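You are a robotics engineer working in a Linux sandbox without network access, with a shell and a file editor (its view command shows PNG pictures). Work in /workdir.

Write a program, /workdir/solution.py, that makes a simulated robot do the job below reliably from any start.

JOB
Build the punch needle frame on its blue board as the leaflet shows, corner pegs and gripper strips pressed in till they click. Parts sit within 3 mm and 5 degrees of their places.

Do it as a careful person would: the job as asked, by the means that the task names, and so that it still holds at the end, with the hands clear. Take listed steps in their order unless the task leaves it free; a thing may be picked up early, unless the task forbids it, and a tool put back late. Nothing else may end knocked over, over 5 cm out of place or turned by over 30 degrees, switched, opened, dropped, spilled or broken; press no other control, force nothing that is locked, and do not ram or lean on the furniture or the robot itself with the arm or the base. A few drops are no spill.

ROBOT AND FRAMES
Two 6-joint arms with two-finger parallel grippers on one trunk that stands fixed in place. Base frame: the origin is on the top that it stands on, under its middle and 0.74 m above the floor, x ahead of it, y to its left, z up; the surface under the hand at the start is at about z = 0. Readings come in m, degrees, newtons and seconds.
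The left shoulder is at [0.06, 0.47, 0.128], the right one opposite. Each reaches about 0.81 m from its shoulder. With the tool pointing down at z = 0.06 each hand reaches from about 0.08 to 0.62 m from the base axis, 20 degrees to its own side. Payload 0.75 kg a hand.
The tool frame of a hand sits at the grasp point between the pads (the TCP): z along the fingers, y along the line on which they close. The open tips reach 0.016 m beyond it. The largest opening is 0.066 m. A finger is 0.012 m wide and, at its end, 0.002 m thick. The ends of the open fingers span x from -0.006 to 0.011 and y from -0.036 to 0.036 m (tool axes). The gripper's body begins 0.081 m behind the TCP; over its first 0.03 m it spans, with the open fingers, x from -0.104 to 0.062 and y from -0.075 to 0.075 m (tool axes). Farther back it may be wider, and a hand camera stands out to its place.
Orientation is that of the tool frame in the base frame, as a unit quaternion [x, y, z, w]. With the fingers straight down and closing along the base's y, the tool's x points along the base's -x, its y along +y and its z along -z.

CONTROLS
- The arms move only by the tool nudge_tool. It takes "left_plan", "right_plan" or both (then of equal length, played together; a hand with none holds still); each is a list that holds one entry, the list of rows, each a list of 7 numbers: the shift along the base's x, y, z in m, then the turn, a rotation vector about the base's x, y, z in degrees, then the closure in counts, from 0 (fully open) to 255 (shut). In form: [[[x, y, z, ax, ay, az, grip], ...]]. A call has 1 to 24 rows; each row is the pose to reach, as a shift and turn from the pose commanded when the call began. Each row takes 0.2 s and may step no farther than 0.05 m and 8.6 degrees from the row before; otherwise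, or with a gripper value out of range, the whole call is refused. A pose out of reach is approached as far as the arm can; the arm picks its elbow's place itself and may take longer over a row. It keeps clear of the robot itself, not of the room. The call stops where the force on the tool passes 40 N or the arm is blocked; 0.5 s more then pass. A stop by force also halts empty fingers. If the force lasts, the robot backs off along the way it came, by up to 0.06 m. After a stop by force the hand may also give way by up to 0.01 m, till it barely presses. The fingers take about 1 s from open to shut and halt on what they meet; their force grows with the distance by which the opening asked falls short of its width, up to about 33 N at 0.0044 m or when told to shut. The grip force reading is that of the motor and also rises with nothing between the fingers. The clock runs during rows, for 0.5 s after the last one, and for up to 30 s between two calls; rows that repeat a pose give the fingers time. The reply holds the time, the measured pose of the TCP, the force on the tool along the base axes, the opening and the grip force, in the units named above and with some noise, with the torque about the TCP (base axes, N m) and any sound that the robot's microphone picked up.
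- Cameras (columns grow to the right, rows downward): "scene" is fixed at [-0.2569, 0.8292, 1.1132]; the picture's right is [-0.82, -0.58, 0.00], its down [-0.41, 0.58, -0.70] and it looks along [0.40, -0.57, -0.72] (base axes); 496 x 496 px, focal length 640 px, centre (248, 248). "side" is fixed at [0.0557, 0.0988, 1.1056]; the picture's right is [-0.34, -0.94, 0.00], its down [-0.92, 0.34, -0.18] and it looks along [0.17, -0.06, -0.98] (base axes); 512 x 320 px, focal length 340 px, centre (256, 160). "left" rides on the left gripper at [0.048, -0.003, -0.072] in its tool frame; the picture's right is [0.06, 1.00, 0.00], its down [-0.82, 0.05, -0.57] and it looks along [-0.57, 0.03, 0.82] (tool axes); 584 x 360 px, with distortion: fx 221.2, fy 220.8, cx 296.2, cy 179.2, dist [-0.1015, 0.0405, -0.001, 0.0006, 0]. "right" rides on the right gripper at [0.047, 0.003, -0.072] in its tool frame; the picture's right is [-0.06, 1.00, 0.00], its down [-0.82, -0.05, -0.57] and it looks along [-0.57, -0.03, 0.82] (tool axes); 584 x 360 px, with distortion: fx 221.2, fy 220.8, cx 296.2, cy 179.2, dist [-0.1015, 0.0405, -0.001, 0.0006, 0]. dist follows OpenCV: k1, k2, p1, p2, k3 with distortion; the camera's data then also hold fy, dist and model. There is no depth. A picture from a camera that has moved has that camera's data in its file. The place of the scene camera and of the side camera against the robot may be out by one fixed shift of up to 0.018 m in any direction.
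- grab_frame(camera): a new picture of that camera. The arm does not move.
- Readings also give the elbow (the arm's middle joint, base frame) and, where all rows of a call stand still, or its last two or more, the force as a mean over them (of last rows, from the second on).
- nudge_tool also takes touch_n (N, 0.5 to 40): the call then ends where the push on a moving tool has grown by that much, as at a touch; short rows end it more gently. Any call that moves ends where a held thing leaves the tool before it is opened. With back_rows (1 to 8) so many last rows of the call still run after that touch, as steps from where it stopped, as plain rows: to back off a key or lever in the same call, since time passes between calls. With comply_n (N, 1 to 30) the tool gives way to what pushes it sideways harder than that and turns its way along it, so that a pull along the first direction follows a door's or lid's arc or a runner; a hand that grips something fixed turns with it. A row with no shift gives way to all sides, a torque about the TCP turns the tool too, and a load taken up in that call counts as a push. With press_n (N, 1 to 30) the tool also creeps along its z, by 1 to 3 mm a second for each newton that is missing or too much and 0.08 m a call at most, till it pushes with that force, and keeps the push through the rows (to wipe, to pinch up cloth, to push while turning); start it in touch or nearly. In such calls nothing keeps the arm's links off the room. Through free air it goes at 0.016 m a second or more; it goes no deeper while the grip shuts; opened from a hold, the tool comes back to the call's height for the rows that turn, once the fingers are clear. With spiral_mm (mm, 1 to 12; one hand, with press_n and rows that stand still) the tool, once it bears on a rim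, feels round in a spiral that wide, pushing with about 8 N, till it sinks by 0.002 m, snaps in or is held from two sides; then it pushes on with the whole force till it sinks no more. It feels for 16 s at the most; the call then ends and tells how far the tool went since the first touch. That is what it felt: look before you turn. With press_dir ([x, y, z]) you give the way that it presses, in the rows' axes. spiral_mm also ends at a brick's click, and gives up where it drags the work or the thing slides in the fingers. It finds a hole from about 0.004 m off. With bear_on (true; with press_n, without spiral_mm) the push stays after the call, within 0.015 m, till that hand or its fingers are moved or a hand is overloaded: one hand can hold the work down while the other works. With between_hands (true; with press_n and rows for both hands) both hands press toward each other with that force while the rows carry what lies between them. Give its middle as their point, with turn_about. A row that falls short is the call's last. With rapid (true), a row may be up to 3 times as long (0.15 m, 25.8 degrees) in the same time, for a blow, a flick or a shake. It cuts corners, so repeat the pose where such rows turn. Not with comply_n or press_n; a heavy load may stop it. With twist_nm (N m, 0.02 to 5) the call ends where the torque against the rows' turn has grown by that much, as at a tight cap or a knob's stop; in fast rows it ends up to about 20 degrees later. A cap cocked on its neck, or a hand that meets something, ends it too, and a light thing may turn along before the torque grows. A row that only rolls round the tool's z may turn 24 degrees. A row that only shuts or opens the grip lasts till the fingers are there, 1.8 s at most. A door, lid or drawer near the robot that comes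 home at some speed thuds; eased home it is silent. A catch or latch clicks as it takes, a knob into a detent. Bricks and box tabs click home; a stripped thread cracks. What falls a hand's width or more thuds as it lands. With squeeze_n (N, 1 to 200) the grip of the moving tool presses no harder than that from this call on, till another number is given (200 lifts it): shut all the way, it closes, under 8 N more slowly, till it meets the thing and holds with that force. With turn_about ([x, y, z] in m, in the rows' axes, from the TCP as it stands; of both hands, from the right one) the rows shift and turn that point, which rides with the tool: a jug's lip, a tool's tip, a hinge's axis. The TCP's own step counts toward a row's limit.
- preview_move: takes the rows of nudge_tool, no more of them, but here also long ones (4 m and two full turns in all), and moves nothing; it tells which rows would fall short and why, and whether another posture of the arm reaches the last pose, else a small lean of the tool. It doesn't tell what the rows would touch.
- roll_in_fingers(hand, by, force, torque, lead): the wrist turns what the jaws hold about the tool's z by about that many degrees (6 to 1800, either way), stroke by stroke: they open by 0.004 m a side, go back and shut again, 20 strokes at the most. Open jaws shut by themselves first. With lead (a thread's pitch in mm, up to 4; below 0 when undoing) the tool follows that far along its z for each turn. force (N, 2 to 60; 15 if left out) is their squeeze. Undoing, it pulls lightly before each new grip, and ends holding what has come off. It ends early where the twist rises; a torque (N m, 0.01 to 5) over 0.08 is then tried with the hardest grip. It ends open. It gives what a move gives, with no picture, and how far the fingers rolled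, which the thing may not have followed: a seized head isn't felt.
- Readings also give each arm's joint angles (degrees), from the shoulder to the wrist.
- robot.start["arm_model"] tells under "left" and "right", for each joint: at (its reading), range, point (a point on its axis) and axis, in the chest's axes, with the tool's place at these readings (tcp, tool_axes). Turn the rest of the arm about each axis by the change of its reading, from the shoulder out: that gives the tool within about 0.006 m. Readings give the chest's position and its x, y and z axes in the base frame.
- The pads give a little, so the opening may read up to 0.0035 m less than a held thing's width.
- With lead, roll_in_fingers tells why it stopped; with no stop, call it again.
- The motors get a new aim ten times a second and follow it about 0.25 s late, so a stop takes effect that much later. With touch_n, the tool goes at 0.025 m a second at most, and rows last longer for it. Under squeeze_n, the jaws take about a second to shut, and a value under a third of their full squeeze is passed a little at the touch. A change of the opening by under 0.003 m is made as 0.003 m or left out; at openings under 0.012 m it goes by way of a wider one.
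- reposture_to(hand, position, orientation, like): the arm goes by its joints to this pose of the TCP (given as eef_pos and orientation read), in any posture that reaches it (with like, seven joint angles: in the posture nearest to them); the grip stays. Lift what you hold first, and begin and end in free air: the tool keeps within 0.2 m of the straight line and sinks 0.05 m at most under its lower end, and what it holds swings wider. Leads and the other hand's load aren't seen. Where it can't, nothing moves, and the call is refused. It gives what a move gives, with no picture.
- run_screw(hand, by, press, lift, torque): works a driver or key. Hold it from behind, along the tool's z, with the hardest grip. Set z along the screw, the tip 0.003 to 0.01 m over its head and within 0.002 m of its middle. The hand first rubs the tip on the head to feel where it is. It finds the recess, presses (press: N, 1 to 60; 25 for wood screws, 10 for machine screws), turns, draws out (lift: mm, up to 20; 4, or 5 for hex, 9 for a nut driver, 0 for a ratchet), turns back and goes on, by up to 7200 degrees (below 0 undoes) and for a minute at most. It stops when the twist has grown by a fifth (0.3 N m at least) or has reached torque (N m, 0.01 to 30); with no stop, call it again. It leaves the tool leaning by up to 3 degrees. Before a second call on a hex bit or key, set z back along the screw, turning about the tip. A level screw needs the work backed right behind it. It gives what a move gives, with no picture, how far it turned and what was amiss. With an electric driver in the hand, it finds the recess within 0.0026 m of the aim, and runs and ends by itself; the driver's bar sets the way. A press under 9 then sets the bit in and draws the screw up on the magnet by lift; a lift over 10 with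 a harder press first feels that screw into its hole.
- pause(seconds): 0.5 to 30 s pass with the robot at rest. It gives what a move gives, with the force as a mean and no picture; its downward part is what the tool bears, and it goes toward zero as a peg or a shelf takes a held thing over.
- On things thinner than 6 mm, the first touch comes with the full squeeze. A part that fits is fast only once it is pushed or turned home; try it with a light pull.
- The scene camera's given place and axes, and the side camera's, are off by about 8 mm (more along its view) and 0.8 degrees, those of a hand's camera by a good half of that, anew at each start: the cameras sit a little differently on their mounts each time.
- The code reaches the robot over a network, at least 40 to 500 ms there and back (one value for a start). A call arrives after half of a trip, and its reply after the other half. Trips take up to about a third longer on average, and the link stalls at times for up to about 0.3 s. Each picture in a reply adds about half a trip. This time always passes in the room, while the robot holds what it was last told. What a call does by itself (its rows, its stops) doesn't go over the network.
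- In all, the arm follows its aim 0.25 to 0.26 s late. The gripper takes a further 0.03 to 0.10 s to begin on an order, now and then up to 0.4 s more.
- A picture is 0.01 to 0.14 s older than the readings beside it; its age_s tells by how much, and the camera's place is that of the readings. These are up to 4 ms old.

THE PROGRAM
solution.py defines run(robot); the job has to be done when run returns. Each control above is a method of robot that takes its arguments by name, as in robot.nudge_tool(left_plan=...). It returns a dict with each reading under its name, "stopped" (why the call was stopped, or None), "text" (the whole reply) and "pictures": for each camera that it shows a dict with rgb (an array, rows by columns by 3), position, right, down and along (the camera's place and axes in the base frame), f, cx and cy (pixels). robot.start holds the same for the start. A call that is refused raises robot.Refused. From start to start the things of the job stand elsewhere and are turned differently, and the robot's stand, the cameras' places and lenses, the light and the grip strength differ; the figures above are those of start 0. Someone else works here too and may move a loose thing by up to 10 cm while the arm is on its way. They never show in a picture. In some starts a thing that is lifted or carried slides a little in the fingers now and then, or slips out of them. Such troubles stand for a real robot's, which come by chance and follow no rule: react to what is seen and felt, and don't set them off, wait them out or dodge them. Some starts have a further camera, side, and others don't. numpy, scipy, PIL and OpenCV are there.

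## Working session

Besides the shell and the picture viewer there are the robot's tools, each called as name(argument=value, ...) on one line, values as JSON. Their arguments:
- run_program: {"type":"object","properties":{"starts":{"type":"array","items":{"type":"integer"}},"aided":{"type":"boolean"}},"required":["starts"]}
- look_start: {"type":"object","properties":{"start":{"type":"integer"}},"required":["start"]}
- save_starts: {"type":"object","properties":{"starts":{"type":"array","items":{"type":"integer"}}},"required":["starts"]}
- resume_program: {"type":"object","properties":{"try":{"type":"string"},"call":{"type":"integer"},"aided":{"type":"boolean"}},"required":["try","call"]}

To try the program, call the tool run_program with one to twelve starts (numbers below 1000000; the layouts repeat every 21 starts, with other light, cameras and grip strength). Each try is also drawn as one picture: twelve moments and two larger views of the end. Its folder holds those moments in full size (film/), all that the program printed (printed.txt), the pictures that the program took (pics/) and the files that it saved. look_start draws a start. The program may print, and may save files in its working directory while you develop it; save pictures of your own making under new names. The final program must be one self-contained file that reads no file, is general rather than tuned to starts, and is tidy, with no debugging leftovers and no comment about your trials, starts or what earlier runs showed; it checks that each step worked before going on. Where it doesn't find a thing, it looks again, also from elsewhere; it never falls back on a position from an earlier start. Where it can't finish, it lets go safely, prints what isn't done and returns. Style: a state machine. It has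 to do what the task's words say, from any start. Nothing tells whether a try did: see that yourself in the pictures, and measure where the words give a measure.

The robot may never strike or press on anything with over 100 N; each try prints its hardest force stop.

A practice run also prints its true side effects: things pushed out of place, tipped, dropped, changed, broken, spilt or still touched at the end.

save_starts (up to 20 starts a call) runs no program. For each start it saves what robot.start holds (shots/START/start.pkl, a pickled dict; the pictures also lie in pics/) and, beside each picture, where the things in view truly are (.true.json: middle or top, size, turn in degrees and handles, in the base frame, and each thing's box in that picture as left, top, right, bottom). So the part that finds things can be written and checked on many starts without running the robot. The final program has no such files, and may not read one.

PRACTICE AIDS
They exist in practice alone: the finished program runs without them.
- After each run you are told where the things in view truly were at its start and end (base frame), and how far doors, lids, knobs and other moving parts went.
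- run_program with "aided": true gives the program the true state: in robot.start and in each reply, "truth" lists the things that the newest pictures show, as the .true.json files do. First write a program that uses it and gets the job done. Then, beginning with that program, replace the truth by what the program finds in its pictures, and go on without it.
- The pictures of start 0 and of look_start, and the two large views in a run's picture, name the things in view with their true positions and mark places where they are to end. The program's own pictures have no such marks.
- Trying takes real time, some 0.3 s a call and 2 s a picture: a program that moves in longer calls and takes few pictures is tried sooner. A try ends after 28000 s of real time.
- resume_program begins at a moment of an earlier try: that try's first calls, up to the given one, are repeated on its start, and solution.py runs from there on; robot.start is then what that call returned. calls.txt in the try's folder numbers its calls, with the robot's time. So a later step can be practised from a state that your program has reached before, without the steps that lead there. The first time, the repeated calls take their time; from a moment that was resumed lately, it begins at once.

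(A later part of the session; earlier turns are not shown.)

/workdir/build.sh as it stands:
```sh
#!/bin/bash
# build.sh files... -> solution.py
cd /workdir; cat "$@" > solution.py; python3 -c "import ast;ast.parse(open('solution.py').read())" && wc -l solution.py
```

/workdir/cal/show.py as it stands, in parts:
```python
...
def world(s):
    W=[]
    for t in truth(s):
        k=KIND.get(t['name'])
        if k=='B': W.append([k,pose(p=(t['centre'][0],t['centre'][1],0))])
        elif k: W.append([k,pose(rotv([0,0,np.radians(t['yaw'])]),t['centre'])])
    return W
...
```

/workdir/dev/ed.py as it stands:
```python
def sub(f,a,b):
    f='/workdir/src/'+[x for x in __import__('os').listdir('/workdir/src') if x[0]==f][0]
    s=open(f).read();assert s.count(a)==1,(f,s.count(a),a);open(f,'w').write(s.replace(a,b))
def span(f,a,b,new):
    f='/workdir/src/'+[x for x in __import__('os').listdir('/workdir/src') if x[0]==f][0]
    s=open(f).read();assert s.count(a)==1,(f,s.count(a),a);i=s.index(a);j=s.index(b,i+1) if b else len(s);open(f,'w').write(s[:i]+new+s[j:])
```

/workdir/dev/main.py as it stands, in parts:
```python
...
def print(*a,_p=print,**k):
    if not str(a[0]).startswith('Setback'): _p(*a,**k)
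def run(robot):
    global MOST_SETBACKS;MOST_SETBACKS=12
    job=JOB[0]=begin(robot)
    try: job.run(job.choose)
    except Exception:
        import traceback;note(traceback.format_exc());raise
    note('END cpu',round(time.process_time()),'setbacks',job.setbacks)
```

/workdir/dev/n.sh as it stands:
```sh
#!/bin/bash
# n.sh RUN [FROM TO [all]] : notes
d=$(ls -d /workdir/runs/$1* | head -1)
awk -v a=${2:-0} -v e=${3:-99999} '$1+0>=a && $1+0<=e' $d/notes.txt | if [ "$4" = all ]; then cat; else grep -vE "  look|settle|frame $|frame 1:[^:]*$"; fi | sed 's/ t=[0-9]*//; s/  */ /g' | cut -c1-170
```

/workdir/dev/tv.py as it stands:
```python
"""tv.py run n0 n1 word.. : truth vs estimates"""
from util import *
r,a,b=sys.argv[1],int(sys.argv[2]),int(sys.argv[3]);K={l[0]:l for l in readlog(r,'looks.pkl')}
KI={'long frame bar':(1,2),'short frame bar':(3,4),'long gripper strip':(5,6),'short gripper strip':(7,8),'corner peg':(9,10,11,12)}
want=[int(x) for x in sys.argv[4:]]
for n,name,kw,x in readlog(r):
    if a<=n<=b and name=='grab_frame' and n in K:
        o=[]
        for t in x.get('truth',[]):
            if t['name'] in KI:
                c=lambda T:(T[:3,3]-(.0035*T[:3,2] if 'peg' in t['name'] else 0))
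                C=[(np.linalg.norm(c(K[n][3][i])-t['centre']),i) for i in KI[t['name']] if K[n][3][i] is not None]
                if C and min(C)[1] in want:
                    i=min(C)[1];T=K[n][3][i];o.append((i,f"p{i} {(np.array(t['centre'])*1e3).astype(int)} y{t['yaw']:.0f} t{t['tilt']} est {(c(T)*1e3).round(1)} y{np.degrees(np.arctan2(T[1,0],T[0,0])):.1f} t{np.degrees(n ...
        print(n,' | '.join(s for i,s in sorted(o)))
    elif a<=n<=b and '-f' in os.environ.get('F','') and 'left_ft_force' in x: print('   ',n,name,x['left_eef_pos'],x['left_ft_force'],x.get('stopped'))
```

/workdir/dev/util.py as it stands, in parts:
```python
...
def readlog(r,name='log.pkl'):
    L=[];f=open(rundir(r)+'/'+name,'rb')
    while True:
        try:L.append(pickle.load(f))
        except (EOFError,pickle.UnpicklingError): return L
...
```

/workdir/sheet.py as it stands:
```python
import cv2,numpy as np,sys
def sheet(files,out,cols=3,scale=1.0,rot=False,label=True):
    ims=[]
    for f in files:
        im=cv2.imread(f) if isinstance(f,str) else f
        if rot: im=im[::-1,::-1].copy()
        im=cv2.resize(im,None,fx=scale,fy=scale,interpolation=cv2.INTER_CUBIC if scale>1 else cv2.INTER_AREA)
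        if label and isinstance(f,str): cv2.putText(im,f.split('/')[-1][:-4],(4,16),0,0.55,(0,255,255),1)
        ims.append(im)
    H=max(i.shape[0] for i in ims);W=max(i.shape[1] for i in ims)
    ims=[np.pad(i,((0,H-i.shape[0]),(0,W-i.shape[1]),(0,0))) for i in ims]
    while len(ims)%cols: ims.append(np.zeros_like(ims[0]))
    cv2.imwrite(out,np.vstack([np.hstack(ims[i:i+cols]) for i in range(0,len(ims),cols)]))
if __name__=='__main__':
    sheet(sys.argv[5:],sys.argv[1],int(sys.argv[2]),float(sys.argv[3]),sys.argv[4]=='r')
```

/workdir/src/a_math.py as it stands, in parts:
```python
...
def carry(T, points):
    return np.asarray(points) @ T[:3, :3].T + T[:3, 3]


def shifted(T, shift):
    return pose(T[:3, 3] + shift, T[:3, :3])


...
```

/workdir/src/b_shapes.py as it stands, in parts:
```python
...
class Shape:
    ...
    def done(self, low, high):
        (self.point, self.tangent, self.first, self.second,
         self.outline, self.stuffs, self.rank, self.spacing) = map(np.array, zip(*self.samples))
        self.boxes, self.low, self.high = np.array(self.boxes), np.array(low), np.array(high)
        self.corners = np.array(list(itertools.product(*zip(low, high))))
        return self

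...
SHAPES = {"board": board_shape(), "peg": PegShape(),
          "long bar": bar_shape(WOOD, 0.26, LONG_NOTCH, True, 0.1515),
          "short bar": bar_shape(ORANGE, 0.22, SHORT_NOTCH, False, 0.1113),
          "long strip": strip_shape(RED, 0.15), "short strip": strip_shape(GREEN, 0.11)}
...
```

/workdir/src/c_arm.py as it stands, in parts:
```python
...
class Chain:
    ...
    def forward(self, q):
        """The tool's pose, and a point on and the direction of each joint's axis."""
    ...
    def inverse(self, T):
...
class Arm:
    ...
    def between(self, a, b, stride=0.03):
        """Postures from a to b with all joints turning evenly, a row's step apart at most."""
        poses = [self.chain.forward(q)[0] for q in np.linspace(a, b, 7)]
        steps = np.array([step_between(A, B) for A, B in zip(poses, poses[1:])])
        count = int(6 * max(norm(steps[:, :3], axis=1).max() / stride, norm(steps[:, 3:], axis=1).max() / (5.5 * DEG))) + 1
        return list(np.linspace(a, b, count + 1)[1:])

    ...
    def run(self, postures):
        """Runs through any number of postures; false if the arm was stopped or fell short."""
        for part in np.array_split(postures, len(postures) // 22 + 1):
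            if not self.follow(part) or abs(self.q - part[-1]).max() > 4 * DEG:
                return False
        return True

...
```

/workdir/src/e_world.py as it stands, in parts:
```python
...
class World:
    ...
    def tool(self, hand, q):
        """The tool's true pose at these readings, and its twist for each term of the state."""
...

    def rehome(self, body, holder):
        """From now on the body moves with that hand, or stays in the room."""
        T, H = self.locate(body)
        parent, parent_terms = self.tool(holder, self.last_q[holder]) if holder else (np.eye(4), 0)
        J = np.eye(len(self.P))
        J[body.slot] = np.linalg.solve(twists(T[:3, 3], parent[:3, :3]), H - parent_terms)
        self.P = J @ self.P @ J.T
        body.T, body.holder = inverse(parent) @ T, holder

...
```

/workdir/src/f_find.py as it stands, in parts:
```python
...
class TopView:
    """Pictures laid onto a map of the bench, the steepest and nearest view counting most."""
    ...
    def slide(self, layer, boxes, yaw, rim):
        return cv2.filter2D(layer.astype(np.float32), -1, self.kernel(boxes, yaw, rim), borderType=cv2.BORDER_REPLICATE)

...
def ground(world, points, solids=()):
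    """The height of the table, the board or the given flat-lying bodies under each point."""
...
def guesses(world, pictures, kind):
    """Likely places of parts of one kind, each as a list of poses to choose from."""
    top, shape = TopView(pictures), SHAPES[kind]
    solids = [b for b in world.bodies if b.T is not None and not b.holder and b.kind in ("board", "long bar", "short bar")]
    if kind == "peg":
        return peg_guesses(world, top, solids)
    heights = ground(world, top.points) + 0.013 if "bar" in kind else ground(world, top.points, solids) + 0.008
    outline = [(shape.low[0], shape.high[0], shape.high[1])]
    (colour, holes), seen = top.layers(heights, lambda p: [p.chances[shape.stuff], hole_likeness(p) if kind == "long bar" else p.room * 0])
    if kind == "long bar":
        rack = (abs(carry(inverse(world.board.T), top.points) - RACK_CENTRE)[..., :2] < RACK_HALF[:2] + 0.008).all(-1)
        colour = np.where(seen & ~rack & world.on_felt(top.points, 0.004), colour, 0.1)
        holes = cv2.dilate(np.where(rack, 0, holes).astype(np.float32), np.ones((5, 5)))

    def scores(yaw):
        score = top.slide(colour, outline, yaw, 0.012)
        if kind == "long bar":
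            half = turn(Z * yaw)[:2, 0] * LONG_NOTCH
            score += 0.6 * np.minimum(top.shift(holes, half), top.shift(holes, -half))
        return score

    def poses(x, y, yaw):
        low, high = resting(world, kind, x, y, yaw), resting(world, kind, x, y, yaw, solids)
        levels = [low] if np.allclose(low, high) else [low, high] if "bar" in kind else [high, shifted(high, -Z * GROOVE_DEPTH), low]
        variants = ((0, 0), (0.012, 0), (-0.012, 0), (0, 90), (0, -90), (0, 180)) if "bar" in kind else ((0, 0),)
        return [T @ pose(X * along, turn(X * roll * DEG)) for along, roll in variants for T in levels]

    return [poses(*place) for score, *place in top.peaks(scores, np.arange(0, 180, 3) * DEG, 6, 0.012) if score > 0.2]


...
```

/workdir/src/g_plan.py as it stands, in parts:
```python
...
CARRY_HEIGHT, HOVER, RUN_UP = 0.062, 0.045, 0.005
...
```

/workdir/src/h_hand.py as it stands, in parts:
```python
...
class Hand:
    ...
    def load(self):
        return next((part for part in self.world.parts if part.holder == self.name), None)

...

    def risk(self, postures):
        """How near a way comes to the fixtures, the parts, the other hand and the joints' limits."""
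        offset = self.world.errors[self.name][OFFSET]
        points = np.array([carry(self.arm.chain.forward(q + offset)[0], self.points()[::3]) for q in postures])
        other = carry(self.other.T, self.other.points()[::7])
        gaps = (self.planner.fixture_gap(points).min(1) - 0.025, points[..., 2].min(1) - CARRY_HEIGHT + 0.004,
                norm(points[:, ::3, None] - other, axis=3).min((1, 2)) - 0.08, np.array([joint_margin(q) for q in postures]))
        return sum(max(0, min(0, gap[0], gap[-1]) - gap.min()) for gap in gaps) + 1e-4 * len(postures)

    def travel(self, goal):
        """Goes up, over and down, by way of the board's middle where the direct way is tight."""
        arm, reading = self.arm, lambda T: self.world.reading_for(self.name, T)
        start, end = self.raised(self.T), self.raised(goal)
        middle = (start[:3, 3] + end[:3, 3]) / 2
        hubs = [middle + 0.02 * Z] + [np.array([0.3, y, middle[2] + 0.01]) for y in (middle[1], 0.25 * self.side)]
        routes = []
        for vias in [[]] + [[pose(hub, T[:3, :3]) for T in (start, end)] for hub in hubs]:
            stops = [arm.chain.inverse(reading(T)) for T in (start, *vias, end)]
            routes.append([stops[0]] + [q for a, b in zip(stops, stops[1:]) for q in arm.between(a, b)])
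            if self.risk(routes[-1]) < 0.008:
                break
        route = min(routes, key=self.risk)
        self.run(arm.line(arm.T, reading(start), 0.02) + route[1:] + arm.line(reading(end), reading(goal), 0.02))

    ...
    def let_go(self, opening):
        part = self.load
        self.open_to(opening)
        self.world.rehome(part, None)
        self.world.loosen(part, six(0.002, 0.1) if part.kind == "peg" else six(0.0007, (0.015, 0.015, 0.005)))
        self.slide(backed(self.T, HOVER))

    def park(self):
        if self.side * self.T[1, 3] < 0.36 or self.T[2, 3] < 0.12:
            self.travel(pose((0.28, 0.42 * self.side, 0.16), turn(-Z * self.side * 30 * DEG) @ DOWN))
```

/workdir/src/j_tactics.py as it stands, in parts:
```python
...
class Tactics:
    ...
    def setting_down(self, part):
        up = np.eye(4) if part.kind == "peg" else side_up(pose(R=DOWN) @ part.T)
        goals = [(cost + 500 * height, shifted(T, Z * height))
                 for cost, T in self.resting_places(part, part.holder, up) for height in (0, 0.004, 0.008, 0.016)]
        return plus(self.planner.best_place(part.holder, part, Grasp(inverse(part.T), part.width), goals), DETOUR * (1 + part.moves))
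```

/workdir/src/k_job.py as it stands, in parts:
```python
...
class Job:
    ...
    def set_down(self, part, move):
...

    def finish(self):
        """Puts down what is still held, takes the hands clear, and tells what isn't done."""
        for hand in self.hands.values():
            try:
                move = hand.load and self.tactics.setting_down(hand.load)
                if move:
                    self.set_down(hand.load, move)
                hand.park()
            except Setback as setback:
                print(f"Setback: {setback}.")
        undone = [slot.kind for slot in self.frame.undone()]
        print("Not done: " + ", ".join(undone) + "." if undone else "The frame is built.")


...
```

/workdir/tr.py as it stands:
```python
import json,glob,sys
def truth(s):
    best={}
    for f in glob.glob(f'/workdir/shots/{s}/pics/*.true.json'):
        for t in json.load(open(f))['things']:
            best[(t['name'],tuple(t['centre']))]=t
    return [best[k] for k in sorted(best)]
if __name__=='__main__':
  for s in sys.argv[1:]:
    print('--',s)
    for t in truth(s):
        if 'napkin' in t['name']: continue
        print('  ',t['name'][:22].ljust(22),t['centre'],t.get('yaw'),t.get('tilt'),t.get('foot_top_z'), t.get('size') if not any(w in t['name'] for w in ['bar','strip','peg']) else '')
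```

```bash
cd /workdir/dev && ./n.sh 036_start131 1372 1440 all | cut -c1-150 | head -50; python3 tv.py 036_start131 1388 1400 6 | head -20; grep -n "^139[3-8]" ../runs/036_start131/calls.txt | cut -c1-200
```

```text
1373 ! nudge_tool snap 
1374 push True -0.8/9/0 -0.4/21/1 -0.6/22/3 0.4/-1/3 drift [-0. 0.]
1378 look l 0:0.93 1:1.00 2:1.00 5:0.94 3:0.96 4:0.96 12:0.97 9:0.94 10:0.95 11:1.00
1378 frame 1:[2. 0.6 0.5] 8:[0.1 0.1 0.1]C
1378 PICK p6 [left c6.2 o32 g[12. 0. 0.8] at]
1381 look l 8:1.00 0:1.00 6:0.99
1385 look l 0:1.00 6:0.99
1386 settle 0.46 (1)
1389 settle 1.24 (2)
1391 take w12.3 [ 0.3 0. -0.9 0. 0.4 0. ] (10)
1394 look l 8:1.00 6h:0.96
1394 frame 1:[2. 0.6 0.5]
1394 FIT s9 p6 [left c5.6 o32 g[11.9 -0. -0. ] at[0.38 0.19 0.04]]
1399 look l 0:1.00 6h:0.99 1:0.05
1402 look l 0:1.00 1:0.03 2:0.19 4:0.09 6h:0.98
1405 look l 0:1.00 9:0.09 2:0.15 6h:0.94
1405 SETBACK the frame is not where it was
1405 RECOVER
1410 look l 0:1.00 1:0.03 2:0.13 6h:0.95
1410 frame 1:[2. 0.6 0.5]
1410 CHECK p1
1413 look l 0:1.00 6h:0.95 8:1.00 1:0.09 5:0.25 3:0.21 10:0.01
1417 look l 0:0.94 6h:0.96 1:0.22 5:0.43 4:0.22 3:0.18 10:0.27
1417 frame 1:[2. 0.6 0.5]
1417 CHECK p2
1420 look l 0:1.00 6h:1.00 8:0.97 2:0.87 4:0.92 3:0.96 11:0.97
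1424 look l 0:1.00 6h:0.97 3:0.88 2:1.00 4:0.92 11:0.93
1424 frame 1:[1.9 1.6 0.5]
1424 CHECK p10
1427 look l 0:1.00 6h:0.99 2:0.95 1:1.00 4:0.95 10:0.81
1431 look l 0:1.00 6h:0.94 2:1.00 4:0.91 10:0.79
1431 frame 1:[2.4 0.7 0.5]
1431 CHECK p5
1434 look l 0:1.00 6h:0.94 1:1.00 5:1.00 4:1.00 3:0.97 12:0.97
1438 look l 0:1.00 6h:0.99 8:0.81 1:0.97 5:0.91 4:0.90 3:0.94 10:0.90 9:0.81
1438 frame 1:[2.5 0.5 0.5]
1438 FIT s9 p6 [left c1.0 o32 g[10.5 0.1 1.7] at[0.38 0.2 0.04]]
1394 p6 [ 272 -189   68] y-89 t0 est [ 269.4 -188.8   66.8] y91.3 t0.6
1399 p6 [382 130  72] y94 t5 est [377.7 129.8  68.7] y-86.2 t5.2
1393:1393 2243.3 s pause
1394:1394 2243.5 s grab_frame
1395:1395 2249.1 s nudge_tool
1396:1396 2254.0 s nudge_tool
1397:1397 2258.9 s nudge_tool
1398:1398 2260.1 s pause
```

```bash
cd /workdir/dev && python3 - <<'EOF'
from util import *
L=readlog('036_start131')
for n,name,kw,r in L:
    if 1392<=n<=1399 and 'left_eef_pos' in r:
        print(n,name,r['left_eef_pos'],r['left_orientation'],r.get('left_elbow'),r['left_ft_force'],r.get('left_joint angles'),len(kw.get('left_plan',[[]])[0]))
        for t in r.get('truth',[]):
            if 'long' in t['name']: print('      ',t['name'],t['centre'],t['yaw'],t.get('tilt'),t.get('foot_top_z'))
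        if kw.get('left_plan'):
            print(np.array(kw['left_plan'][0])[::3,:6].round(3))
EOF
```

```text
1392 nudge_tool [0.2662, -0.1744, 0.0855] [-0.668, 0.694, -0.204, -0.175] [0.1561, 0.2109, 0.2589] [0.4, -2.0, -4.8] [69.7, 53.5, 0.0, 37.0, 10.2, 59.7, 154.6] 6
       long frame bar [0.219, 0.183, 0.02] 93.0 0 [0.008, 0.032]
       long gripper strip [0.219, 0.183, 0.035] 93.0 0 [0.028, 0.042]
       long gripper strip [0.272, -0.189, 0.067] -89.0 0 [0.06, 0.075]
       long frame bar [0.379, 0.189, 0.02] -87.0 0 [0.008, 0.032]
[[ 0.001 -0.002  0.045 -2.633 -0.858  0.054]
 [-0.    -0.     0.077 -2.645 -0.825  0.124]]
1393 pause [0.266, -0.1744, 0.0864] [-0.667, 0.694, -0.205, -0.176] [0.1561, 0.2109, 0.2589] [1.5, -2.9, -3.4] [69.7, 53.5, 0.0, 36.9, 10.2, 59.7, 154.6] 0
       long frame bar [0.219, 0.183, 0.02] 93.0 0 [0.008, 0.032]
       long gripper strip [0.219, 0.183, 0.035] 93.0 0 [0.028, 0.042]
       long gripper strip [0.272, -0.189, 0.068] -89.0 0 [0.061, 0.076]
       long frame bar [0.379, 0.189, 0.02] -87.0 0 [0.008, 0.032]
1395 nudge_tool [0.2941, 0.2448, 0.0861] [-0.531, 0.821, -0.164, -0.132] [0.086, 0.4541, 0.432] [-5.9, 3.5, -1.7] [30.6, -5.5, 0.0, 128.7, 29.2, 50.0, 78.6] 22
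       long frame bar [0.219, 0.183, 0.02] 93.0 0 [0.008, 0.032]
       long gripper strip [0.219, 0.183, 0.035] 93.0 0 [0.028, 0.042]
       long gripper strip [0.288, 0.226, 0.073] -109.0 7 [0.059, 0.087]
       long frame bar [0.379, 0.189, 0.02] -87.0 0 [0.008, 0.032]
[[ -0.      0.     -0.      0.054   0.062  -0.09 ]
 [  0.054   0.069   0.007   2.336  -0.318  -1.345]
 [  0.087   0.15    0.012   3.732  -0.493  -1.985]
 [  0.098   0.237   0.009   4.552  -0.503  -2.014]
 [  0.086   0.323  -0.002   4.96   -0.528  -1.419]
 [  0.053   0.402  -0.023   5.154  -0.673  -0.223]
 [  0.035   0.42   -0.039   8.255  -3.104 -10.461]
 [  0.031   0.418  -0.041  10.483  -6.272 -20.578]]
1396 nudge_tool [0.2818, 0.2435, 0.0743] [0.306, 0.947, 0.046, -0.09] [0.127, 0.4011, 0.418] [-4.8, 3.7, -0.7] [45.6, 7.1, 0.0, 112.5, 0.1, 72.0, 9.7] 21
       long frame bar [0.223, 0.202, 0.02] 88.0 0 [0.008, 0.032]
       long gripper strip [0.223, 0.202, 0.035] 88.0 0 [0.028, 0.042]
       long gripper strip [0.266, 0.26, 0.06] 149.0 11 [0.038, 0.081]
       long frame bar [0.383, 0.193, 0.02] -92.0 0 [0.008, 0.032]
[[ -0.003  -0.001  -0.001   1.08   -1.235  -5.297]
 [ -0.008  -0.003  -0.005   4.116  -4.554 -20.737]
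 [ -0.011  -0.003  -0.008   6.846  -7.285 -36.188]
 [ -0.014  -0.003  -0.01    9.267  -9.373 -51.613]
 [ -0.015  -0.002  -0.012  11.368 -10.75  -66.974]
 [ -0.014  -0.     -0.012  13.127 -11.332 -82.225]
 [ -0.012   0.001  -0.012  14.51  -11.021 -97.311]]
1397 nudge_tool [0.3803, 0.0996, 0.0812] [0.694, 0.676, 0.183, -0.166] [0.207, 0.252, 0.2828] [-4.9, 8.7, -1.7] [56.0, 48.3, 0.0, 46.9, -17.8, 107.5, -37.5] 21
       long frame bar [0.23, 0.214, 0.02] 84.0 0 [0.008, 0.032]
       long gripper strip [0.23, 0.214, 0.035] 84.0 0 [0.028, 0.042]
       long gripper strip [0.382, 0.13, 0.072] 94.0 5 [0.058, 0.086]
       long frame bar [0.389, 0.194, 0.02] -96.0 0 [0.008, 0.032]
[[  0.004   0.001   0.001   1.086   0.248  -5.055]
 [  0.008   0.002   0.003   4.697   1.493 -19.235]
 [  0.012   0.002   0.007   8.62    3.438 -32.954]
 [  0.017   0.      0.012  12.838   6.111 -46.136]
 [  0.037  -0.027   0.019  15.952   8.162 -54.531]
 [  0.074  -0.094   0.02   15.82    8.038 -54.267]
 [  0.096  -0.144   0.009  15.53    8.044 -54.044]]
1398 pause [0.3803, 0.0994, 0.0812] [0.694, 0.676, 0.182, -0.166] [0.207, 0.252, 0.2828] [-5.6, 7.7, -0.8] [56.0, 48.3, 0.0, 46.8, -17.8, 107.5, -37.5] 0
       long frame bar [0.23, 0.214, 0.02] 84.0 0 [0.008, 0.032]
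       long gripper strip [0.23, 0.214, 0.035] 84.0 0 [0.028, 0.042]
       long gripper strip [0.382, 0.13, 0.072] 94.0 5 [0.058, 0.086]
       long frame bar [0.389, 0.194, 0.02] -96.0 0 [0.008, 0.032]
```

```bash
cd /workdir/dev && sed -n 20,58p ../src/c_arm.py && python3 - <<'EOF'
from ed import *
sub('h','''    def risk(self, postures):''','''    def lifted(self, q):
        """A posture on the way, raised where the hand or its load would pass too low."""
        chain, lack = self.arm.chain, CARRY_HEIGHT - carry(self.world.tool(self.name, q)[0], self.points())[:, 2].min()
        return chain.inverse(shifted(chain.forward(q)[0], Z * lack)) if lack > 0.002 else q

    def risk(self, postures):''')
sub('h','''[q for a, b in zip(stops, stops[1:]) for q in arm.between(a, b)])
            if self.risk''','''[self.lifted(q) for a, b in zip(stops, stops[1:]) for q in arm.between(a, b)])
            if self.risk''')
sub('h','''    def park(self):''','''    def put_down_here(self):
        """Lowers the load, if there is one, till it is about to touch, and lets go."""
        if self.load:
            points = carry(self.T, self.points())
            clearance = (points[:, 2] - ground(self.world, points, self.world.solids())).min()
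            try:
                self.slide(shifted(self.T, -Z * clearance), stride=0.006)
            finally:
                if self.load:
                    self.let_go(self.load.width + 0.016)

    def park(self):''')
sub('e','''    def rehome(self''','''    def solids(self):
        """What others may lie on."""
        return [body for body in self.bodies if body.T is not None and not body.holder and (body is self.board or "bar" in body.kind)]

    def rehome(self''')
sub('f','''    top, shape = TopView(pictures), SHAPES[kind]
    solids = [b for b in world.bodies if b.T is not None and not b.holder and b.kind in ("board", "long bar", "short bar")]
''','''    top, shape, solids = TopView(pictures), SHAPES[kind], world.solids()
''')
span('k','    def finish(self):','def run(robot)','''    def put_away(self, hand):
        move = hand.load and self.tactics.setting_down(hand.load)
        if move:
            self.set_down(hand.load, move)

    def finish(self):
        """Puts down what is still held, takes the hands clear, and tells what isn't done."""
        for hand in self.hands.values():
            for action in (partial(self.put_away, hand), hand.put_down_here, hand.park):
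                try:
                    action()
                except Setback as setback:
                    print(f"Setback: {setback}.")
        undone = [slot.kind for slot in self.frame.undone()]
        print("Not done: " + ", ".join(undone) + "." if undone else "The frame is built.")


''')
EOF
cd .. && ./build.sh src/*.py dev/log.py dev/main.py
```

```text
    return np.minimum(q - JOINT_LOW, JOINT_HIGH - q).min()


class Chain:
    """Waist, shoulder, elbow and a ball wrist; all angles are zero with the arm straight up."""

    def __init__(self, model, chest):
        point = np.array(model["point"]) + chest
        self.shoulder = point[1]
        self.upper = norm(point[3] - point[1])
        self.fore = norm(point[5] - point[3])
        self.hand = norm(model["tcp"] + chest - point[5])

    def forward(self, q):
        """The tool's pose, and a point on and the direction of each joint's axis."""
        R, p = np.eye(3), self.shoulder
        points, axes = [], []
        for angle, axis, length in zip(q, (Z, Y, Y, Z, Y, Z), (0, self.upper, self.fore, 0, 0, self.hand)):
            points.append(p)
            axes.append(R @ axis)
            R = R @ turn(axis * angle)
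            p = p + R[:, 2] * length
        return pose(p, R), np.array(points), np.array(axes)

    def inverse(self, T):
        w = T[:3, 3] - self.hand * T[:3, 2] - self.shoulder
        a, b = self.upper, self.fore
        elbow = np.arccos(np.clip((w @ w - a * a - b * b) / (2 * a * b), -1, 1))
        waist = np.arctan2(w[1], w[0])
        lift = np.arctan2(norm(w[:2]), w[2]) - np.arctan2(b * np.sin(elbow), a + b * np.cos(elbow))
        R = (turn(Z * waist) @ turn(Y * (lift + elbow))).T @ T[:3, :3]
        return np.array([waist, lift, elbow, np.arctan2(R[1, 2], R[0, 2]),
                         np.arccos(np.clip(R[2, 2], -1, 1)), np.arctan2(R[2, 1], -R[2, 0])])

    def gravity(self, q):
        T, p, axes = self.forward(q)
        centres = np.array([(p[1] + p[2]) / 2, (p[2] + p[3]) / 2, p[4], (p[4] + T[:3, 3]) / 2])
        torque = np.zeros(6)
        for joint, first in ((1, 0), (2, 1), (3, 3), (4, 3)):
2593 solution.py
```

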